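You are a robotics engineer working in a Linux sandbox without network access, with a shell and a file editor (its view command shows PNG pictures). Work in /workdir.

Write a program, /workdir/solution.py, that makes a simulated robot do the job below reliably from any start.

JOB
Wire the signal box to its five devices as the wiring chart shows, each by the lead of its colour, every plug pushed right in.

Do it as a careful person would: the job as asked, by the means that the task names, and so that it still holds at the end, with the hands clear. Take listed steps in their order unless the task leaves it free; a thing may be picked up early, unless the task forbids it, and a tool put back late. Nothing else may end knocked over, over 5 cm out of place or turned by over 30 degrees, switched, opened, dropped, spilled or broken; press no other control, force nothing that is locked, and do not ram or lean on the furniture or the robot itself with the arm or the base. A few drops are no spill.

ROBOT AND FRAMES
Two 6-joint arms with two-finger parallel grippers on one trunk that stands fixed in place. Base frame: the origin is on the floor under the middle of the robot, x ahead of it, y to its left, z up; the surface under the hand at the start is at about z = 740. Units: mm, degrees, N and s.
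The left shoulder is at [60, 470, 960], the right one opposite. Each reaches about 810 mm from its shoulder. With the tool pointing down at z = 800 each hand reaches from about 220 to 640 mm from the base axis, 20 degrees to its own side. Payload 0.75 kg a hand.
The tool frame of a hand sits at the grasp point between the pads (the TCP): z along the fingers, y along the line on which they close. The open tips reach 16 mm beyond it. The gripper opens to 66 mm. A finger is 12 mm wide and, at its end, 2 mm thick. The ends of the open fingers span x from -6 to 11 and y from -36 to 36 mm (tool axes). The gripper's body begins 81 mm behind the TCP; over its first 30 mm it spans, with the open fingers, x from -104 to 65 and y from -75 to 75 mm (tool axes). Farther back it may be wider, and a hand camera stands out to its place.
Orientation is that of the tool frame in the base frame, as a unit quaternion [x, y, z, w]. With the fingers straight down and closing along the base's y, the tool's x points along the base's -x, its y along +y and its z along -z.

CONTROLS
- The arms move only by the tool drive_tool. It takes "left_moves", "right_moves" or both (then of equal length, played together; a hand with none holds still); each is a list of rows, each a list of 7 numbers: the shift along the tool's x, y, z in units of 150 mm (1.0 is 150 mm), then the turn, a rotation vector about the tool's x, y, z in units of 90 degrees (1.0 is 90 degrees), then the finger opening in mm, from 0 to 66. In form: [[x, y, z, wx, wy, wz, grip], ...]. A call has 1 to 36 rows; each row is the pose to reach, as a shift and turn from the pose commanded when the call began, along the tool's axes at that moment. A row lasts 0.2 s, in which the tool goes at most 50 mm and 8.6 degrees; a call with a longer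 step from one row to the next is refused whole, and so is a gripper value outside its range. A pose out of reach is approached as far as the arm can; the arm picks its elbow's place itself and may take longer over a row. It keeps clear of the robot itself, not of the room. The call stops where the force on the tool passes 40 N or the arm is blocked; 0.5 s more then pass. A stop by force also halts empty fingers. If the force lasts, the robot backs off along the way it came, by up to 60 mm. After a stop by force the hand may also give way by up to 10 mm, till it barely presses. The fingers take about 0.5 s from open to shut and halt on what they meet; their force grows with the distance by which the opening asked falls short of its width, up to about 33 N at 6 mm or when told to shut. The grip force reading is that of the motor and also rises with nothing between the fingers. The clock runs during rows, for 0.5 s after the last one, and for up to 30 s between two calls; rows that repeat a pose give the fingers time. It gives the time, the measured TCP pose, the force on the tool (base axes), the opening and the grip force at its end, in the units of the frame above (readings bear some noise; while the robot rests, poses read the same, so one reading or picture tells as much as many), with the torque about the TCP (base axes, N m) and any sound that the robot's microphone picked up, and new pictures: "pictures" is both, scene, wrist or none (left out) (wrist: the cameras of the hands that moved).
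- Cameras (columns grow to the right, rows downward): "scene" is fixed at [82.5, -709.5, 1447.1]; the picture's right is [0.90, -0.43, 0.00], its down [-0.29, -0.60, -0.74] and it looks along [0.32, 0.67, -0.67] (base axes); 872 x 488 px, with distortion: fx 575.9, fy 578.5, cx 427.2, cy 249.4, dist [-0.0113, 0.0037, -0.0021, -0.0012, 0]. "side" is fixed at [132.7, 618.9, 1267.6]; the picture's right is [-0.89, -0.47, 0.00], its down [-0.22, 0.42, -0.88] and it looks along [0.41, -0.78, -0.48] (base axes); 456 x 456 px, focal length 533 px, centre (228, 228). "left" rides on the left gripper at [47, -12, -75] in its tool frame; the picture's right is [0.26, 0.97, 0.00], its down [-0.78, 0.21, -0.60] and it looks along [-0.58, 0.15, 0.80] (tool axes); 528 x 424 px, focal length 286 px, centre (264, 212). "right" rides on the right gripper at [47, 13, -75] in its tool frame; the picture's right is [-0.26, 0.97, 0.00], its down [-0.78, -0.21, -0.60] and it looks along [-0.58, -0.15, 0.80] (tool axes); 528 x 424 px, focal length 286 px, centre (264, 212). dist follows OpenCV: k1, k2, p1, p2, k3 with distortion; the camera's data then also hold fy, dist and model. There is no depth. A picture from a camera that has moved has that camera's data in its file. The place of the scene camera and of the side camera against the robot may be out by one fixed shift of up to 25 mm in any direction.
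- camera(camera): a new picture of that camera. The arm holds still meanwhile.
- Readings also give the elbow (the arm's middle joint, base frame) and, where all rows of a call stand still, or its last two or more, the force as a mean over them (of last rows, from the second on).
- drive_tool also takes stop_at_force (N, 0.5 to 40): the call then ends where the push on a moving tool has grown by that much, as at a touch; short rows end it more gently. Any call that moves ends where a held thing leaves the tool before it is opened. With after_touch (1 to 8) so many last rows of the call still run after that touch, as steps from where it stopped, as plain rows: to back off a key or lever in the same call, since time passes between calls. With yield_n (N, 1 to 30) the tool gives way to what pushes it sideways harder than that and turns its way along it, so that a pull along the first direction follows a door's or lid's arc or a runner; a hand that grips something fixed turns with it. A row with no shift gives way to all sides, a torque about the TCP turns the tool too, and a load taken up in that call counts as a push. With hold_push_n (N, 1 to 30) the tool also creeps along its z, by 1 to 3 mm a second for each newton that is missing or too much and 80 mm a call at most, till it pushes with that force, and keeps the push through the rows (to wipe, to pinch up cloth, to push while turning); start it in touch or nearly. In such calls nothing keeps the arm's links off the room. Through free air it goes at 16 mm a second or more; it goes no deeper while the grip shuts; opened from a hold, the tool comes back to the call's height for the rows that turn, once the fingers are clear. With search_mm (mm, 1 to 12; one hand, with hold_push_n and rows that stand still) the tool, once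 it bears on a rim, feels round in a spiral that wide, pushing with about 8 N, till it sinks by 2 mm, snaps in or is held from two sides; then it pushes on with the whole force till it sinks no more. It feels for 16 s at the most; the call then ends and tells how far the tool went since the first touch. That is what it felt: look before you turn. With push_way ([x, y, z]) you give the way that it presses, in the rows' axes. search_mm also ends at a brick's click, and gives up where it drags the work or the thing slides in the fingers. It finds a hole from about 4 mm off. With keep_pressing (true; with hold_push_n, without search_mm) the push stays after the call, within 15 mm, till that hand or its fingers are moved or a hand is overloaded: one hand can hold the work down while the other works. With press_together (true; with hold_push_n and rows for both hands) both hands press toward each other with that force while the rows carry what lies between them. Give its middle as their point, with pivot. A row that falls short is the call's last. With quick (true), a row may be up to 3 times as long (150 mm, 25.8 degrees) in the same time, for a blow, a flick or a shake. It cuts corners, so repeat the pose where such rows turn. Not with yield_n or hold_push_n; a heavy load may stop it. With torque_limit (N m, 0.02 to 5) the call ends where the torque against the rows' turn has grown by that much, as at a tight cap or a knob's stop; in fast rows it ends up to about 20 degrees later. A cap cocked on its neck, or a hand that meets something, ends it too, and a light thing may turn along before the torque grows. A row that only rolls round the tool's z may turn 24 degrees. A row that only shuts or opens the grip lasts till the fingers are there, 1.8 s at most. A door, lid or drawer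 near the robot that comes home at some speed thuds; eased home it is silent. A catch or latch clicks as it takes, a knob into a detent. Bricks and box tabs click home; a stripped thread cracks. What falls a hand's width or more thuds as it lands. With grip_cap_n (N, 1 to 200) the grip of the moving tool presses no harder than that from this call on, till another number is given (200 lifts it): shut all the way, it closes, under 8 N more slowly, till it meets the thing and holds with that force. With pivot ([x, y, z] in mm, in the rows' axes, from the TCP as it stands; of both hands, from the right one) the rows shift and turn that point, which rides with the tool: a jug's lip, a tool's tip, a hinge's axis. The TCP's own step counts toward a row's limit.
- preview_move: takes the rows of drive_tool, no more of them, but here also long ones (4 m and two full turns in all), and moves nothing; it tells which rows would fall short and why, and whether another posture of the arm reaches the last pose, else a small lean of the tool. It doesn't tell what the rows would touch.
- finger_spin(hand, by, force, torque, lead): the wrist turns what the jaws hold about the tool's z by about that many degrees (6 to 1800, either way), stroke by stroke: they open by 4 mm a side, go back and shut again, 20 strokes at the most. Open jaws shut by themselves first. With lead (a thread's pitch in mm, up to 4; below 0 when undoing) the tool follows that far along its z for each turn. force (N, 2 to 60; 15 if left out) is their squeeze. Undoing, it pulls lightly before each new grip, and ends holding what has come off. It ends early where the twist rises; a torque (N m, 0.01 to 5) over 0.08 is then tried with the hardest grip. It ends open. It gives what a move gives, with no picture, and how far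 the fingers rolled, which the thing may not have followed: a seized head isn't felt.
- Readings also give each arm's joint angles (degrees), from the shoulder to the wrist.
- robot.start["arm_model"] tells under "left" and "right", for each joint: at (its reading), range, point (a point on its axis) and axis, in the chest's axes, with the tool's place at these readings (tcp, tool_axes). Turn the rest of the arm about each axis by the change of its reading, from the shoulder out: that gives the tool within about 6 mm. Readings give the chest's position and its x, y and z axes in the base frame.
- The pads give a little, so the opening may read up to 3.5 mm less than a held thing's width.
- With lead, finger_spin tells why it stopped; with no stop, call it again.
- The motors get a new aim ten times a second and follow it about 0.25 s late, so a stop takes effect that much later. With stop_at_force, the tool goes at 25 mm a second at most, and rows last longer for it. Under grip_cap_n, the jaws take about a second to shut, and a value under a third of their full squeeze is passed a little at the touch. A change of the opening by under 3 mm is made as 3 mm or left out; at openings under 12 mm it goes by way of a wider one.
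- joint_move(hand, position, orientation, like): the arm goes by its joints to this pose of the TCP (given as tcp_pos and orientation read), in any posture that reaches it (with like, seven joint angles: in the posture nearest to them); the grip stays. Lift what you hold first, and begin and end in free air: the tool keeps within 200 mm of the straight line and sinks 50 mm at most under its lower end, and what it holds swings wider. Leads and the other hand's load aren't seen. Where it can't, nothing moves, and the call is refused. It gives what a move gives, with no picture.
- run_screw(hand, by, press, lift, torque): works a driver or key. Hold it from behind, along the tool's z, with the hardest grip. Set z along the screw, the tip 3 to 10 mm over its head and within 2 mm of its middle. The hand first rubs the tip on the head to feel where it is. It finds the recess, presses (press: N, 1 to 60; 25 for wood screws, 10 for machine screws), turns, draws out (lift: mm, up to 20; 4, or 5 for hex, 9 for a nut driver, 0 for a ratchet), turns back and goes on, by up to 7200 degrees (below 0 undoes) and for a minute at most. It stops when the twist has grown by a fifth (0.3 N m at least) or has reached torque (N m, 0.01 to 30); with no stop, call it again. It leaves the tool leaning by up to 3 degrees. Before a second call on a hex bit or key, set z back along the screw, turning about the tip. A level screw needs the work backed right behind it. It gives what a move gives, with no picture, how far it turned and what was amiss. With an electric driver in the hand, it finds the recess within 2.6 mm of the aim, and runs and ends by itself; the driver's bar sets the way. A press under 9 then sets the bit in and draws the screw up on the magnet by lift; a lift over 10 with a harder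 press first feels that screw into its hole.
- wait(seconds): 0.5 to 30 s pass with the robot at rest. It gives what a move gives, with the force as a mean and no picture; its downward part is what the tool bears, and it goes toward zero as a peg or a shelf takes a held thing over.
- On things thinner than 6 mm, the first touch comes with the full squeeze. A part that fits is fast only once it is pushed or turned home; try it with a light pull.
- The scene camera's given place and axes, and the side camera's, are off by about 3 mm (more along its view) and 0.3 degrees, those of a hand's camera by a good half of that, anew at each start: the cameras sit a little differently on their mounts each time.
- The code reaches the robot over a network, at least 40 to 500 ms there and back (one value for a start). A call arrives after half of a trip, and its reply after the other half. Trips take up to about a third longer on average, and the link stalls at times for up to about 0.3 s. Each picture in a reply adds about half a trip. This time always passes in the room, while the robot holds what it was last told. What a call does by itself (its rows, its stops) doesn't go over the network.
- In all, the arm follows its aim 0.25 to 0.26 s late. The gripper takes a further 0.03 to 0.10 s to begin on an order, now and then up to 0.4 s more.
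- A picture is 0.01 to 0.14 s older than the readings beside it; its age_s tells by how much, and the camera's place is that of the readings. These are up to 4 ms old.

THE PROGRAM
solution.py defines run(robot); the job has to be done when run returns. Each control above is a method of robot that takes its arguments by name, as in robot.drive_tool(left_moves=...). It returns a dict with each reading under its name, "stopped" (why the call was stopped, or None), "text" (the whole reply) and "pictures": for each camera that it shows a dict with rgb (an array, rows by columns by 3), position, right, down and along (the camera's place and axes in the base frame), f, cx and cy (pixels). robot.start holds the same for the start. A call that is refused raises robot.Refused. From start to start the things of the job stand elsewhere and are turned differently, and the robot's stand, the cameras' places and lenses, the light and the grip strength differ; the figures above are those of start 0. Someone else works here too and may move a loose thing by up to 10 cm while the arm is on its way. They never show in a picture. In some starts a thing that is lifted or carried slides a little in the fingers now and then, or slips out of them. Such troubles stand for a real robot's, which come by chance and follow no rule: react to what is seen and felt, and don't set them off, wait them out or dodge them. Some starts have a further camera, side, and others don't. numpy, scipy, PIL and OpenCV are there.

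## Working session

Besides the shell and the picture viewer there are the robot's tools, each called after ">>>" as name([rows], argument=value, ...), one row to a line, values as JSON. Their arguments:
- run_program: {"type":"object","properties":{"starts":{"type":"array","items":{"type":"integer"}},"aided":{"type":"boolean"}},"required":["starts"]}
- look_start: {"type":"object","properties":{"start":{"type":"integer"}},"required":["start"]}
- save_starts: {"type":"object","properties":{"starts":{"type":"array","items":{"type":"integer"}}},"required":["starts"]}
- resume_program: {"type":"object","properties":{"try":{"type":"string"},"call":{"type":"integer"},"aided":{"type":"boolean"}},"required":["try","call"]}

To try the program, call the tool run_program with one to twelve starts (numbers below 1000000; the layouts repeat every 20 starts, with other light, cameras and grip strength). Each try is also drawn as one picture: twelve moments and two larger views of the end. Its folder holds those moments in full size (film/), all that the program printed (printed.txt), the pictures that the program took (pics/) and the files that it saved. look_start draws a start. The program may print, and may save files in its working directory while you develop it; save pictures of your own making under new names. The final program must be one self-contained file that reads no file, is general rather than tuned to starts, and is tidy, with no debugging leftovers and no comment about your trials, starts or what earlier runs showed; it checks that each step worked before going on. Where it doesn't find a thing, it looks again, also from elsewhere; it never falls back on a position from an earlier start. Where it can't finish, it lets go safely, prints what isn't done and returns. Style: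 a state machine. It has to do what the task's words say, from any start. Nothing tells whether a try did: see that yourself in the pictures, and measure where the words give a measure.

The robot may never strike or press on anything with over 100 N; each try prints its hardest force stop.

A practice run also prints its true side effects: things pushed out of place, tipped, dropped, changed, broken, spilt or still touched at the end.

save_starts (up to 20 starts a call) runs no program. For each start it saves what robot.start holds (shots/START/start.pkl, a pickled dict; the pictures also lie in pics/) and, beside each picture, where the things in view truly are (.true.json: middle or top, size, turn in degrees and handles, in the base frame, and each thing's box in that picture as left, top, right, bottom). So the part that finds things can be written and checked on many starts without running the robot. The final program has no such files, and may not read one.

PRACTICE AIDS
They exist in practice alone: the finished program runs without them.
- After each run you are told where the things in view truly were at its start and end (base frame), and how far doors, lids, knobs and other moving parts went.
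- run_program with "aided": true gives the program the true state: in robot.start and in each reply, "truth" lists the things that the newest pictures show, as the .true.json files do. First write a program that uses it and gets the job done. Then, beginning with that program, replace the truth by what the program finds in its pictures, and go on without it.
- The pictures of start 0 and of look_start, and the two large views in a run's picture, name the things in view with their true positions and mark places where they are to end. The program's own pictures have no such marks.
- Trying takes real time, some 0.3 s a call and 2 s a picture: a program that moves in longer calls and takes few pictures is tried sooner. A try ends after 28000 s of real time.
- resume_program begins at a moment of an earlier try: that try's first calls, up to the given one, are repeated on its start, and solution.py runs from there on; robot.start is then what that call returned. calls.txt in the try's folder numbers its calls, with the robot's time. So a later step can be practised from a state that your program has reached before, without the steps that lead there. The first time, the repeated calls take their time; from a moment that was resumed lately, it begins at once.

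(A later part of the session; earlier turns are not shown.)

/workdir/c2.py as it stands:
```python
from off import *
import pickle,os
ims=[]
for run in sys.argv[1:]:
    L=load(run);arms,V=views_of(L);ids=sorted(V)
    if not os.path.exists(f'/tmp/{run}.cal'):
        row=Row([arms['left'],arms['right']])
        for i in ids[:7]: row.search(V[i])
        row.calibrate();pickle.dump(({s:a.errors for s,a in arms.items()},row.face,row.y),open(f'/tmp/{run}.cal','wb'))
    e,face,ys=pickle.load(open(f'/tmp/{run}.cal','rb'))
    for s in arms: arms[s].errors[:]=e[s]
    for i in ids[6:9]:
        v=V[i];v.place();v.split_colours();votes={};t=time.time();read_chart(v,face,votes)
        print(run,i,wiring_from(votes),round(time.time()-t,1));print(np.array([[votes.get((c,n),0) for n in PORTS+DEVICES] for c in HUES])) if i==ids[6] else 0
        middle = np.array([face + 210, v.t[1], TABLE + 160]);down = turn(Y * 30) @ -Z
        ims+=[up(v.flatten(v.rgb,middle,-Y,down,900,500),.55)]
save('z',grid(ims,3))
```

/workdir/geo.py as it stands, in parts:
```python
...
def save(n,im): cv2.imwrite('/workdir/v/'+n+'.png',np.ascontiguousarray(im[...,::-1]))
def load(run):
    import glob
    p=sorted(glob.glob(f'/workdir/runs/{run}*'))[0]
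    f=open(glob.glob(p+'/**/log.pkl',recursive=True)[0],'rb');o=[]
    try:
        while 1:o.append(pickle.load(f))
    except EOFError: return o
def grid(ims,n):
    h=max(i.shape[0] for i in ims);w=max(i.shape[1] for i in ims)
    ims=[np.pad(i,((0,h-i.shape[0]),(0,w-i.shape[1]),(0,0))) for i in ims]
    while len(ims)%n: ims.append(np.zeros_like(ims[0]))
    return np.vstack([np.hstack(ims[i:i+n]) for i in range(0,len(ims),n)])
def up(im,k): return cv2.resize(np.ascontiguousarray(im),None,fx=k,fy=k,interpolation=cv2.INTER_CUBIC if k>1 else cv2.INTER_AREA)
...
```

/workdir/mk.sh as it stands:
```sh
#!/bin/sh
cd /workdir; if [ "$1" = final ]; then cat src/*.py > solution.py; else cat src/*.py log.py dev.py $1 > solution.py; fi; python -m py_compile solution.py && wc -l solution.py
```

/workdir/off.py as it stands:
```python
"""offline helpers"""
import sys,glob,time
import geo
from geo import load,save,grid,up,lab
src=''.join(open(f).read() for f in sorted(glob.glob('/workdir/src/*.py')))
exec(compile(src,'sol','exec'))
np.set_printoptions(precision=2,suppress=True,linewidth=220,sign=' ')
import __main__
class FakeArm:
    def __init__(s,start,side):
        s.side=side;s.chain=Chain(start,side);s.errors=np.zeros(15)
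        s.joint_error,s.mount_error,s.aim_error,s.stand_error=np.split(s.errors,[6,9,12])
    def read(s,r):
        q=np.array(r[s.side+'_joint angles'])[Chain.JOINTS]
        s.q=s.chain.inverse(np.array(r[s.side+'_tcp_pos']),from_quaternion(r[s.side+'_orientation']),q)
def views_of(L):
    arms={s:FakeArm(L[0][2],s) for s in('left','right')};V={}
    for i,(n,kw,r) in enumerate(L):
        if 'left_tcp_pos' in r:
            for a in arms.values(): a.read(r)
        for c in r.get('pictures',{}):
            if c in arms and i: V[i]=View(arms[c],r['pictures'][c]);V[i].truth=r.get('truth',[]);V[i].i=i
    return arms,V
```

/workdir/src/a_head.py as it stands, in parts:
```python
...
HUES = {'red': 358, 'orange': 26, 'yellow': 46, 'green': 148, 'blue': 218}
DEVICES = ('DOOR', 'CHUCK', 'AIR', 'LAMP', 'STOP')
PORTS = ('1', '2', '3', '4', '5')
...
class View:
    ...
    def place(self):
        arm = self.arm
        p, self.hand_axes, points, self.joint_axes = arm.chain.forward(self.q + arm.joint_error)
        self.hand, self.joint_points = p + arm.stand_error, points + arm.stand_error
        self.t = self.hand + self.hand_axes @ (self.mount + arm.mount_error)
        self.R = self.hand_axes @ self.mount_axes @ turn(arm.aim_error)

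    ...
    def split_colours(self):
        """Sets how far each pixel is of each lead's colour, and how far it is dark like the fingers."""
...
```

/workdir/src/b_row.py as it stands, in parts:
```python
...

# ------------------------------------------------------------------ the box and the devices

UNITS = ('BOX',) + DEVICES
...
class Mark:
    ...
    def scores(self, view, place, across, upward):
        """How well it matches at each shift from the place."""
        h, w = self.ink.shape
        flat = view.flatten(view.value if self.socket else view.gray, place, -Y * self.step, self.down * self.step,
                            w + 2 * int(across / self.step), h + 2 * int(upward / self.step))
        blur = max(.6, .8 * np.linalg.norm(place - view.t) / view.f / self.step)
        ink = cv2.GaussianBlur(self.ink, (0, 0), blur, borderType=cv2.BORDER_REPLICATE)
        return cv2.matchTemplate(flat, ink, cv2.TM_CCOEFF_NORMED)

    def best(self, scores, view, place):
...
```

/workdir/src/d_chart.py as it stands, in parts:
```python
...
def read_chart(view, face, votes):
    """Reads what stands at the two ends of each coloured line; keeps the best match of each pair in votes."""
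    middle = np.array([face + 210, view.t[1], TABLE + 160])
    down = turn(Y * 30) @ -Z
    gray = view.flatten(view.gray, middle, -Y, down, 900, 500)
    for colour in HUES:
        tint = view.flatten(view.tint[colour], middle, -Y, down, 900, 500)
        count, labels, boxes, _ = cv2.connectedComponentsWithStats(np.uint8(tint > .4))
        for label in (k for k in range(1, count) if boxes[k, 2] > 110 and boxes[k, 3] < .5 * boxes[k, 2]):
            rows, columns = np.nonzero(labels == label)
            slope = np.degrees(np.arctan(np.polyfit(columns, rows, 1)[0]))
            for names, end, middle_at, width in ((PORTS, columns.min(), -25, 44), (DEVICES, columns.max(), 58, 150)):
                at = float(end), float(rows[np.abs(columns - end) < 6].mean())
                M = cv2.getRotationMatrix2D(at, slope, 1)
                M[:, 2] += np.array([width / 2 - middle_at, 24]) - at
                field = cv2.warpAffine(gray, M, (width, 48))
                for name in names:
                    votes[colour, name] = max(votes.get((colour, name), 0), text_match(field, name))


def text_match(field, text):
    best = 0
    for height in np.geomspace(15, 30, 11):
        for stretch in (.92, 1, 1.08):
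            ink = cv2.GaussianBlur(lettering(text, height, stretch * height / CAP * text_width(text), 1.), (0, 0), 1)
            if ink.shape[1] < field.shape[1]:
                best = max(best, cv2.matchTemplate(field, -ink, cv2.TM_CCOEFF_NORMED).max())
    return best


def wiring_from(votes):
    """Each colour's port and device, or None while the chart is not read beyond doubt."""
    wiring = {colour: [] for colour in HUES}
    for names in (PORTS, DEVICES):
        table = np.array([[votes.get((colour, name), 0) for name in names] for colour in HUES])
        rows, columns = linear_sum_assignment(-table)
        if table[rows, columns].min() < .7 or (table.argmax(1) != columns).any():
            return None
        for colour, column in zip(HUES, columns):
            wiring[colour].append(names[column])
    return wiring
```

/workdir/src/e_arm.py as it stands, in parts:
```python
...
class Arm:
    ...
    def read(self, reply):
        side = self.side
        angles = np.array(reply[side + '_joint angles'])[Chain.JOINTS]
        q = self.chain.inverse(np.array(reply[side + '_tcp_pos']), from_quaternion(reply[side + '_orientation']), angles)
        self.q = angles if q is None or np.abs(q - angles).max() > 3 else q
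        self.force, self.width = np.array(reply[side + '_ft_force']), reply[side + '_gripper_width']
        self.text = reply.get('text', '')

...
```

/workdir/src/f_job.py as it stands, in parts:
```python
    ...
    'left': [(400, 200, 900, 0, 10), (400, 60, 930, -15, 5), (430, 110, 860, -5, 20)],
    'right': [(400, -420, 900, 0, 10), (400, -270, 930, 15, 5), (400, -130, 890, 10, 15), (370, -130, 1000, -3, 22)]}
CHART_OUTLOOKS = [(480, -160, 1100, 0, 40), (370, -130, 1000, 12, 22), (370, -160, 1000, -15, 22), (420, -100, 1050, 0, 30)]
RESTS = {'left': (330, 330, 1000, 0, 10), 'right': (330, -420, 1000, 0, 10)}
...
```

View /workdir/v/z.png

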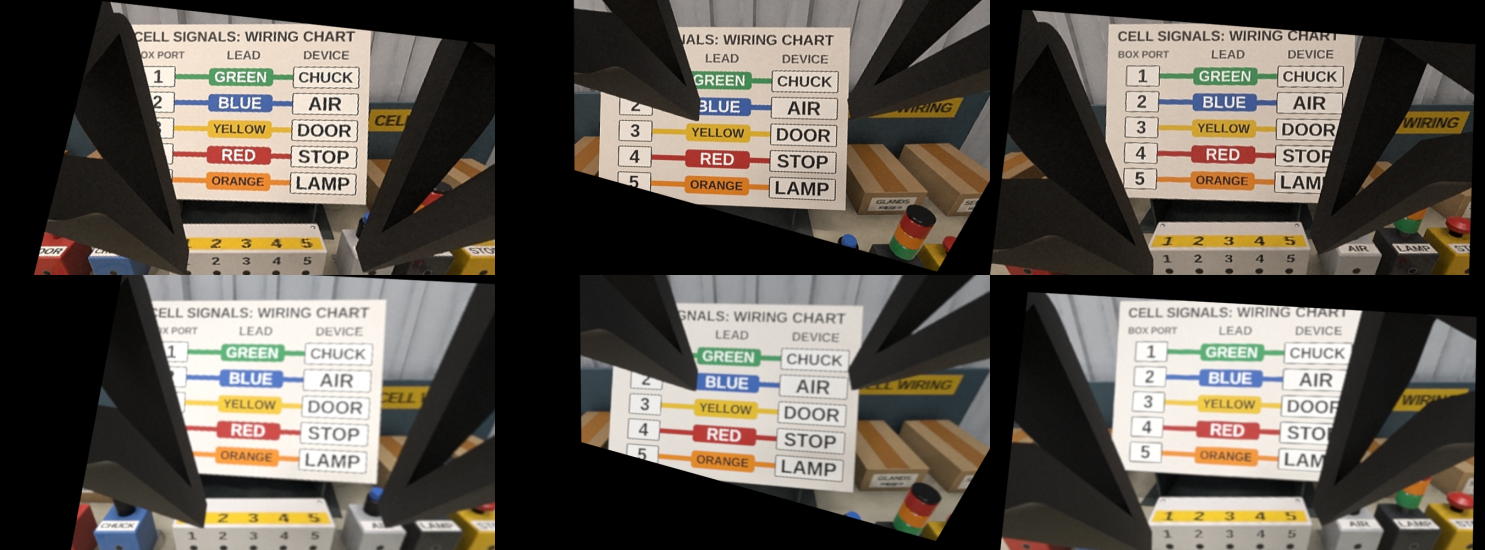

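```bash
cd /workdir && cat > c3.py <<'E'
from off import *
import pickle,os,off
ims=[];tm=off.text_match
def spy(field,text):
    if text=='1': ims.append(up(np.uint8(np.dstack([field]*3)),2))
    return tm(field,text)
off.text_match=spy
for run in sys.argv[1:]:
    L=load(run);arms,V=views_of(L);ids=sorted(V)
    e,face,ys=pickle.load(open(f'/tmp/{run}.cal','rb'))
    for s in arms: arms[s].errors[:]=e[s]
    for i in ids[8:9]:
        v=V[i];v.place();v.split_colours();votes={};t=time.time();read_chart(v,face,votes)
        print(run,i,wiring_from(votes),round(time.time()-t,1));print(np.array([[votes.get((c,n),0) for n in PORTS+DEVICES] for c in HUES]))
save('z',grid(ims,7))
E
python c3.py 011_start0 011_start14
```

```text
011_start0 10 None 5.7
[[ 0.82  0.52  0.6   0.9   0.49  1.    1.    1.    1.    1.  ]
 [ 0.68  0.56  0.66  0.61  0.94  0.31  0.31  0.57  0.63  0.32]
 [ 0.67  0.67  0.93  0.67  0.64  0.9   0.71  1.    1.    0.9 ]
 [ 0.91  0.59  0.69  0.73  0.52  0.61  0.84  0.51  0.34  0.43]
 [ 0.59  0.93  0.68  0.72  0.57  0.38  0.31  0.94  0.47  0.44]]
011_start14 10 None 4.8
[[ 0.87  0.65  0.68  0.95  0.52  1.    0.29  1.    0.49  1.  ]
 [ 0.62  0.64  0.68  0.7   0.93  0.27  0.31  0.45  0.44  0.31]
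 [ 0.76  0.7   0.95  0.74  0.67  0.6   0.42  0.46  0.43  0.37]
 [ 0.95  0.64  0.72  0.8   0.56  0.58  0.89  0.54  0.38  0.4 ]
 [ 0.62  0.96  0.7   0.74  0.62  0.4   0.31  0.95  0.51  0.44]]
```

View /workdir/v/z.png

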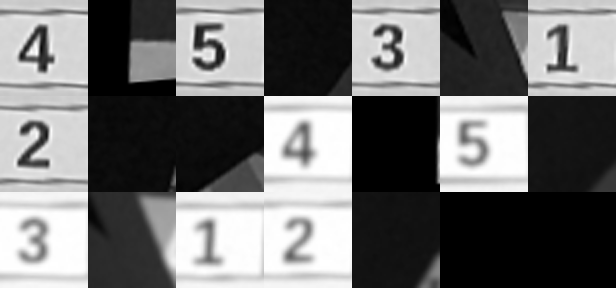

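```bash
cd /workdir && python - <<'E'
s=open('src/b_row.py').read()
s=s.replace('''# ------------------------------------------------------------------ the box and the devices
''','''def likeness(image, ink):
    """Normalised correlation at each shift; a faint grain keeps blank areas from matching."""
    grain = np.float32(np.add.outer(np.arange(image.shape[0]), np.arange(image.shape[1])) % 2)
    return cv2.matchTemplate(image + 2 * grain, ink, cv2.TM_CCOEFF_NORMED)


# ------------------------------------------------------------------ the box and the devices
''')
s=s.replace("        return cv2.matchTemplate(flat, ink, cv2.TM_CCOEFF_NORMED)\n","        return likeness(flat, ink)\n")
open('src/b_row.py','w').write(s)
s=open('src/d_chart.py').read()
s=s.replace("(PORTS, columns.min(), -25, 44)","(PORTS, columns.min(), -29, 60)")
s=s.replace("""                for name in names:
                    votes[colour, name] = max(votes.get((colour, name), 0), text_match(field, name))
""","""                for name in names if np.median(field) > paper else ():
                    votes[colour, name] = max(votes.get((colour, name), 0), text_match(field, name.center(3)))
""")
s=s.replace("    for colour in HUES:\n        tint","    paper = .6 * np.percentile(view.gray, 95)\n    for colour in HUES:\n        tint")
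s=s.replace("cv2.matchTemplate(field, -ink, cv2.TM_CCOEFF_NORMED).max()","likeness(field, -ink).max()")
s=s.replace("table[rows, columns].min() < .7 or","table[rows, columns].min() < .78 or")
open('src/d_chart.py','w').write(s)
s=open('src/f_job.py').read()
s=s.replace("(370, -130, 1000, -3, 22)]}","(335, -140, 1010, 5, 22)]}")
s=s.replace("CHART_OUTLOOKS = [(480, -160, 1100, 0, 40), (370, -130, 1000, 12, 22), (370, -160, 1000, -15, 22), (420, -100, 1050, 0, 30)]","CHART_OUTLOOKS = [(370, -130, 1000, 15, 22), (370, -130, 1000, -5, 22), (400, -90, 1020, 25, 25), (400, -190, 1020, -10, 25)]")
open('src/f_job.py','w').write(s)
E
python c3.py 011_start0 011_start14; python c2.py 011_start0 | head -6; ./mk.sh
```

```text
011_start0 10 None 3.2
[[ 0.78  0.59  0.67  0.91  0.64  0.41  0.32  0.48  0.35  0.71]
 [ 0.57  0.62  0.76  0.65  0.94  0.31  0.31  0.57  0.63  0.32]
 [ 0.73  0.76  0.93  0.75  0.74  0.9   0.48  0.55  0.38  0.45]
 [ 0.93  0.69  0.79  0.76  0.69  0.61  0.84  0.51  0.34  0.43]
 [ 0.65  0.94  0.77  0.78  0.63  0.38  0.31  0.94  0.47  0.44]]
011_start14 10 None 3.6
[[ 0.82  0.73  0.78  0.97  0.73  0.26  0.29  0.45  0.37  0.44]
 [ 0.63  0.69  0.8   0.73  0.96  0.27  0.31  0.45  0.44  0.31]
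 [ 0.83  0.82  0.97  0.83  0.81  0.6   0.42  0.43  0.4   0.37]
 [ 0.97  0.78  0.84  0.86  0.75  0.58  0.89  0.54  0.38  0.4 ]
 [ 0.72  0.97  0.82  0.83  0.7   0.4   0.31  0.95  0.51  0.44]]
011_start0 8 None 3.0
[[ 0.    0.    0.    0.    0.    0.5   0.32  0.49  0.42  0.87]
 [ 0.    0.    0.    0.    0.    0.38  0.32  0.62  0.89  0.46]
 [ 0.    0.    0.    0.    0.    0.94  0.43  0.58  0.4   0.47]
 [ 0.96  0.72  0.8   0.79  0.69  0.58  0.88  0.5   0.35  0.42]
 [ 0.58  0.55  0.54  0.43  0.51  0.4   0.3   0.92  0.49  0.45]]
1219 solution.pyTraceback (most recent call last):
  File "/workdir/c3.py", line 15, in <module>
    save('z',grid(ims,7))
             ~~~~^^^^^^^
  File "/workdir/geo.py", line 30, in grid
    h=max(i.shape[0] for i in ims);w=max(i.shape[1] for i in ims)
ValueError: max() iterable argument is empty
```

>>> run_program(starts=[0,1,14], aided=true)

```text
start 0: the program ran to its end; ended at 1265 s after 882 calls; force stops 2, the hardest at 40 N; side effects: none; picture: runs/012_start0/film.png
truly, at the start (base frame, mm): green lead middle [378.0, 211.0, 743.0]; green plug middle [511.0, 234.0, 748.0], turned -94.0 degrees; green plug middle [506.0, 168.0, 748.0], turned -94.0 degrees; yellow lead middle [345.0, 32.0, 743.0]; yellow plug middle [479.0, 43.0, 748.0], turned -100.0 degrees; yellow plug middle [468.0, -22.0, 748.0], turned -100.0 degrees; blue lead middle [311.0, -230.0, 746.0]; blue plug middle [444.0, -255.0, 748.0], turned -113.0 degrees; blue plug middle [417.0, -314.0, 748.0], turned -113.0 degrees; orange lead middle [316.0, -207.0, 744.0]; orange plug middle [421.0, -122.0, 748.0], turned -65.0 degrees; orange plug middle [449.0, -186.0, 748.0], turned -64.0 degrees; red lead middle [367.0, -372.0, 743.0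]; red plug middle [500.0, -392.0, 748.0], turned -113.0 degrees; red plug middle [475.0, -453.0, 748.0], turned -113.0 degrees
truly, at the end (base frame, mm): green lead middle [421.0, 15.0, 759.0]; green plug middle [533.0, -40.0, 782.0], turned -89.0 degrees; green plug middle [533.0, 60.0, 781.0], turned -90.0 degrees; yellow lead middle [423.0, 20.0, 762.0]; yellow plug middle [532.0, 149.0, 782.0], turned -87.0 degrees; yellow plug middle [533.0, -119.0, 782.0], turned -93.0 degrees; blue lead middle [440.0, -200.0, 769.0]; blue plug middle [533.0, -289.0, 782.0], turned -92.0 degrees; blue plug middle [533.0, -81.0, 782.0], turned -88.0 degrees; orange lead middle [430.0, -269.0, 762.0]; orange plug middle [534.0, -364.0, 782.0], turned -91.0 degrees; orange plug middle [533.0, -200.0, 782.0], turned -89.0 degrees; red lead middle [426.0, -299.0, 767.0]; red plug middle [533.0, -160.0, 782.0], turned -90.0 degrees; red plug middle [533.0, -440.0, 782.0], turned -90.0 degrees
 bare 0.03 spill 0.09 crowd [ 25.2   0.   24.5   0. ]
799 l approach  1 calls  0.3s > plan  green->1 [ 442.8   36. ] -19 own 0.99 bare 0.01 spill 0.12 crowd [ 24.9   0.1  29.4   0. ]
799 l plan      0 calls  0.0s > grasp  tilt 20 where -31.0 spot [460. -10. 748.]
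808 l grasp     9 calls  0.1s > lay_down  w 1.4
816 l lay_down  8 calls  0.4s > choose  
816 l choose    0 calls  0.0s > approach  green->1 [462.2 -25. ] -56 own 0.92 bare 0.08 spill 0.03 crowd [ 0.   0.   0.   0.1]
817 l approach  1 calls  0.3s > plan  green->1 [461.4 -26.9] -53 own 0.95 bare 0.05 spill 0.04 crowd [ 0.  0.  0.  0.]
817 l plan      0 calls  0.0s > grasp  tilt 30 where -9.5 spot [360. -80. 748.]
825 l grasp     8 calls  0.1s > lay_down  w 14.8
833 l lay_down  8 calls  0.3s > choose  
833 l choose    0 calls  0.0s > approach  green->1 [401.  -84.3] -63 own 0.92 bare 0.06 spill 0.02 crowd [  0.    0.    0.   13.7]
835 r approach  2 calls  0.3s > plan  green->1 [399.1 -83.7] -54 own 0.96 bare 0.03 spill 0.04 crowd [ 0.  0.  0.  0.]
835 r plan      0 calls  0.0s > grasp  tilt 20 where -9.5 spot None
843 r grasp     8 calls  0.1s > carry  w 15.0
844 r carry     1 calls  0.0s > aim  
845 r aim       1 calls  0.2s > feel  hole [ 0.  0.  0.] held [-8.4 -0.7 13.4] [-0.2  1.4  1.7]
851 r feel      6 calls  0.1s > push  tip [ 6.6  0.6  1.6] F [-20.8 -11.    0.6] snap False
856 r push      5 calls  0.0s > release  tip [ 8.2  1.   2.3] F [-5.1 -5.7  0.7] snap False
      gap 1 2.1
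860 r release   4 calls  0.4s > grasp  
867 r grasp     7 calls  0.0s > push  w 15.0
868 r push      1 calls  0.0s > release  tip [11.8  0.8 -0.2] F [-23.3 -13.6   0.9] snap True
      gap 1 -1.4
872 r release   4 calls  0.3s > choose  
872 r choose    0 calls  0.0s > inspect  
      gap STOP -0.9
      gap LAMP -0.7
      gap AIR -0.9
      gap 5 -0.4
      gap 4 -0.7
      gap 3 0.0
      gap 2 -1.3
      gap 1 -1.8
      gap CHUCK -0.4
      gap DOOR -0.8
879 l inspect   7 calls  1.5s > None  
END ['1', '2', '3', '4', '5', 'AIR', 'CHUCK', 'DOOR', 'LAMP', 'STOP'] {'survey': 1, ('STOP', 'looks'): 2, 'STOP': 2, 'aims': 1, ('5', 'looks'): 1, '5': 1, ('AIR', 'looks'): 1, 'AIR': 1, ('3', 'looks'): 1, '3': 1, ('CHUCK', 'looks'): 1, 'CHUCK': 1, ('DOOR', 'looks'): 2, 'DOOR': 1, ('2', 'looks'): 2, '2': 1, ('LAMP', 'looks'): 2, ('LAMP', 'shifts'): 1, 'LAMP': 1, ('LAMP', 'pushes'): 1, ('4', 'looks'): 2, 'trouble': 1, ('aside', '4', 0): 1, '4': 1, ('1', 'looks'): 4, ('1', 'shifts'): 3, '1': 1, ('1', 'pushes'): 1, 'inspect': 1}

start 1: the program ran to its end; ended at 774 s after 475 calls; force stops 1, the hardest at 40 N; side effects: none; picture: runs/012_start1/film.png
truly, at the start (base frame, mm): green lead middle [291.0, 161.0, 743.0]; green plug middle [425.0, 168.0, 748.0], turned -101.0 degrees; green plug middle [412.0, 103.0, 748.0], turned -101.0 degrees; yellow lead middle [343.0, 80.0, 743.0]; yellow plug middle [481.0, 72.0, 748.0], turned -115.0 degrees; yellow plug middle [453.0, 13.0, 748.0], turned -115.0 degrees; blue lead middle [354.0, -278.0, 743.0]; blue plug middle [487.0, -263.0, 748.0], turned -97.0 degrees; blue plug middle [479.0, -328.0, 748.0], turned -97.0 degrees; orange lead middle [335.0, -155.0, 743.0]; orange plug middle [433.0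, -63.0, 748.0], turned -61.0 degrees; orange plug middle [465.0, -121.0, 748.0], turned -61.0 degrees; red lead middle [322.0, -398.0, 743.0]; red plug middle [454.0, -371.0, 748.0], turned -93.0 degrees; red plug middle [451.0, -437.0, 748.0], turned -93.0 degrees
truly, at the end (base frame, mm): green lead middle [416.0, 13.0, 763.0]; green plug middle [533.0, -40.0, 783.0], turned -91.0 degrees; green plug middle [533.0, 60.0, 782.0], turned -90.0 degrees; yellow lead middle [425.0, 10.0, 763.0]; yellow plug middle [533.0, 150.0, 782.0], turned -90.0 degrees; yellow plug middle [532.0, -120.0, 783.0], turned -90.0 degrees; blue lead middle [421.0, -172.0, 774.0]; blue plug middle [532.0, -289.0, 782.0], turned -92.0 degrees; blue plug middle [533.0, -79.0, 782.0], turned 14.0 degrees; orange lead middle [425.0, -272.0, 767.0]; orange plug middle [533.0, -364.0, 782.0], turned -92.0 degrees; orange plug middle [533.0, -200.0, 782.0], turned -90.0 degrees; red lead middle [434.0, -305.0, 770.0]; red plug middle [533.0, -440.0, 782.0], turned -90.0 degrees; red plug middle [533.0, -160.0, 782.0], turned 90.0 degrees
lls  0.0s > aim  
401 r aim       1 calls  0.2s > feel  hole [ 0.  -0.3  0.1] held [-11.1  -0.7  12.5] [-0.   0.4  0.1]
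406 r feel      5 calls  0.0s > push  tip [ 5.7 -0.7  1.6] F [-9.  -3.3  2.8] snap False
411 r push      5 calls  0.0s > release  tip [ 8.7 -0.1  2.2] F [-1.  -0.4  2.6] snap False
      gap 1 3.5
415 r release   4 calls  0.4s > grasp  
422 r grasp     7 calls  0.0s > push  w 15.0
425 r push      3 calls  0.0s > release  tip [12.9 -0.4  0.1] F [-29.  -11.   -0.5] snap True
      gap 1 -2.0
429 r release   4 calls  0.4s > choose  
429 r choose    0 calls  0.0s > inspect  
      gap STOP -1.5
      gap LAMP -1.5
      gap AIR -1.2
      gap 5 -0.9
      gap 4 -1.0
      gap 3 -0.8
      gap 2 None
      gap 2 None
      gap 1 -1.8
      gap CHUCK -0.7
      gap DOOR -1.0
437 l inspect   8 calls  1.6s > choose  
437 l choose    0 calls  0.0s > search  
439 r search    2 calls  0.3s > choose  
439 r choose    0 calls  0.0s > approach  blue->2 [392.1 -86.7] 60 own 0.97 bare 0.03 spill 0.03 crowd [ 0.   0.   0.   0.6]
440 r approach  1 calls  0.3s > plan  blue->2 [391.3 -86.6] 60 own 0.97 bare 0.03 spill 0.04 crowd [ 0.  0.  0.  0.]
440 r plan      0 calls  0.0s > grasp  tilt 20 where -9.5 spot None
448 r grasp     8 calls  0.0s > carry  w 15.0
449 r carry     1 calls  0.0s > aim  
450 r aim       1 calls  0.2s > feel  hole [ 0.   0.1 -0.6] held [-12.1   1.5  12.6] [-0.  -1.1  3.2]
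456 r feel      6 calls  0.0s > push  tip [ 6.2  1.   0.9] F [-18.4  -8.    0.2] snap False
461 r push      5 calls  0.0s > release  tip [ 12.1   1.3   0.5] F [-31.6  -6.    0.1] snap True
      gap 2 -1.3
465 r release   4 calls  0.4s > choose  
465 r choose    0 calls  0.0s > inspect  
      gap STOP -1.5
      gap LAMP -1.5
      gap AIR -0.8
      gap 5 -1.1
      gap 4 -1.0
      gap 3 -0.7
      gap 2 -1.4
      gap 1 -1.8
      gap CHUCK -0.9
      gap DOOR -0.6
472 l inspect   7 calls  1.6s > None  
END ['1', '2', '3', '4', '5', 'AIR', 'CHUCK', 'DOOR', 'LAMP', 'STOP'] {'survey': 1, ('AIR', 'looks'): 1, 'AIR': 1, 'aims': 1, ('AIR', 'pushes'): 1, ('STOP', 'looks'): 2, ('STOP', 'shifts'): 1, ('5', 'looks'): 1, '5': 1, 'STOP': 1, ('4', 'looks'): 4, ('DOOR', 'looks'): 1, 'DOOR': 1, ('2', 'looks'): 2, '2': 2, ('3', 'looks'): 2, ('3', 'shifts'): 1, '3': 1, ('CHUCK', 'looks'): 1, 'CHUCK': 1, ('LAMP', 'looks'): 2, ('LAMP', 'shifts'): 1, 'LAMP': 1, ('4', 'shifts'): 1, '4': 2, 'search': 3, ('1', 'looks'): 4, ('1', 'shifts'): 3, '1': 1, ('1', 'pushes'): 1, 'inspect': 2}

start 14: the program ran to its end; ended at 648 s after 351 calls; force stops 0; side effects: none; picture: runs/012_start14/film.png
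truly, at the start (base frame, mm): green lead middle [347.0, 127.0, 743.0]; green plug middle [466.0, 189.0, 748.0], turned -77.0 degrees; green plug middle [481.0, 124.0, 748.0], turned -77.0 degrees; yellow lead middle [306.0, 26.0, 743.0]; yellow plug middle [432.0, 75.0, 748.0], turned -83.0 degrees; yellow plug middle [440.0, 9.0, 748.0], turned -83.0 degrees; blue lead middle [293.0, -250.0, 743.0]; blue plug middle [426.0, -232.0, 748.0], turned -97.0 degrees; blue plug middle [418.0, -298.0, 748.0], turned -97.0 degrees; orange lead middle [312.0, -136.0, 743.0]; orange plug middle [439.0, -91.0, 748.0], turned -85.0 degrees; orange plug middle [445.0, -157.0, 748.0], turned -85.0 degrees; red lead middle [336.0, -365.0, 743.0]; red plug middle [470.0, -350.0, 748.0], turned -98.0 degrees; red plug middle [461.0, -416.0, 748.0], turned -98.0 degrees; wiring chart middle [764.0, -123.0, 908.0], turned -96.0 degrees
truly, at the end (base frame, mm): green lead middle [419.0, 23.0, 762.0]; green plug middle [533.0, -40.0, 783.0], turned -90.0 degrees; green plug middle [533.0, 60.0, 782.0], turned -91.0 degrees; yellow lead middle [424.0, 15.0, 763.0]; yellow plug middle [533.0, 150.0, 782.0], turned -90.0 degrees; yellow plug middle [533.0, -120.0, 782.0], turned -90.0 degrees; blue lead middle [381.0, -292.0, 751.0]; blue plug middle [456.0, -190.0, 748.0], turned -61.0 degrees; blue plug middle [533.0, -290.0, 782.0], turned -90.0 degrees; orange lead middle [426.0, -280.0, 764.0]; orange plug middle [533.0, -364.0, 782.0], turned -92.0 degrees; orange plug middle [533.0, -200.0, 782.0], turned -90.0 degrees; red lead middle [426.0, -299.0, 763.0]; red plug middle [533.0, -160.0, 782.0], turned -90.0 degrees; red plug middle [533.0, -440.0, 782.0], turned -91.0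 degrees
8 r release   4 calls  0.4s > choose  
318 r choose    0 calls  0.0s > approach  blue->2 [ 451.2 -192.2] 28 own 0.90 bare 0.10 spill 0.03 crowd [ 80.6  37.3  19.5  32.8]
319 r approach  1 calls  0.2s > choose  
319 r choose    0 calls  0.0s > search  
323 r search    4 calls  1.0s > choose  
323 r choose    0 calls  0.0s > approach  blue->2 [ 452.7 -188. ] 31 own 0.74 bare 0.08 spill 0.00 crowd [  0.5   3.7  10.7   0. ]
324 r approach  1 calls  0.2s > choose  
324 r choose    0 calls  0.0s > search  
327 r search    3 calls  0.8s > choose  
327 r choose    0 calls  0.0s > approach  blue->2 [ 450.5 -190.8] 29 own 0.78 bare 0.07 spill 0.03 crowd [  0.1  30.3  28.5   4.2]
328 r approach  1 calls  0.2s > choose  
328 r choose    0 calls  0.0s > search  
329 r search    1 calls  0.2s > choose  
329 r choose    0 calls  0.0s > approach  blue->2 [ 451.  -189.9] 29 own 0.65 bare 0.16 spill 0.04 crowd [  0.   33.4  14.8  33.6]
330 r approach  1 calls  0.2s > choose  
330 r choose    0 calls  0.0s > search  
334 r search    4 calls  1.0s > choose  
334 r choose    0 calls  0.0s > approach  blue->2 [ 452.6 -188.5] 30 own 0.76 bare 0.10 spill 0.00 crowd [  6.4   3.   12.7   0.3]
335 r approach  1 calls  0.3s > choose  
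335 r choose    0 calls  0.0s > search  
338 r search    3 calls  1.0s > choose  
338 r choose    0 calls  0.0s > approach  blue->2 [ 450.8 -190.3] 30 own 0.78 bare 0.07 spill 0.03 crowd [  0.1  36.3  28.7  16.2]
339 r approach  1 calls  0.3s > choose  
339 r choose    0 calls  0.0s > search  
340 r search    1 calls  0.4s > choose  
340 r choose    0 calls  0.0s > approach  blue->2 [ 451.1 -190.1] 30 own 0.66 bare 0.15 spill 0.04 crowd [  0.   31.8  15.   34.9]
341 r approach  1 calls  0.2s > choose  
341 r choose    0 calls  0.0s > inspect  
      gap STOP -1.2
      gap LAMP -1.7
      gap AIR -1.8
      gap 5 -1.1
      gap 4 -0.5
      gap 3 -1.3
      gap 1 -2.2
      gap CHUCK -0.9
      gap DOOR -1.5
348 l inspect   7 calls  1.6s > None  
Not done: the blue lead is not plugged into 2.
END ['1', '3', '4', '5', 'AIR', 'CHUCK', 'DOOR', 'LAMP', 'STOP'] {'survey': 1, ('STOP', 'looks'): 1, 'STOP': 1, 'aims': 1, ('5', 'looks'): 1, '5': 1, ('AIR', 'looks'): 1, 'AIR': 1, ('DOOR', 'looks'): 1, 'DOOR': 1, ('3', 'looks'): 4, ('4', 'looks'): 1, '4': 1, ('CHUCK', 'looks'): 1, 'CHUCK': 1, ('LAMP', 'looks'): 1, 'LAMP': 1, ('3', 'shifts'): 1, '3': 1, ('2', 'looks'): 8, ('1', 'looks'): 4, ('1', 'shifts'): 3, '1': 1, ('1', 'pushes'): 1, 'search': 7, 'inspect': 1}
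```

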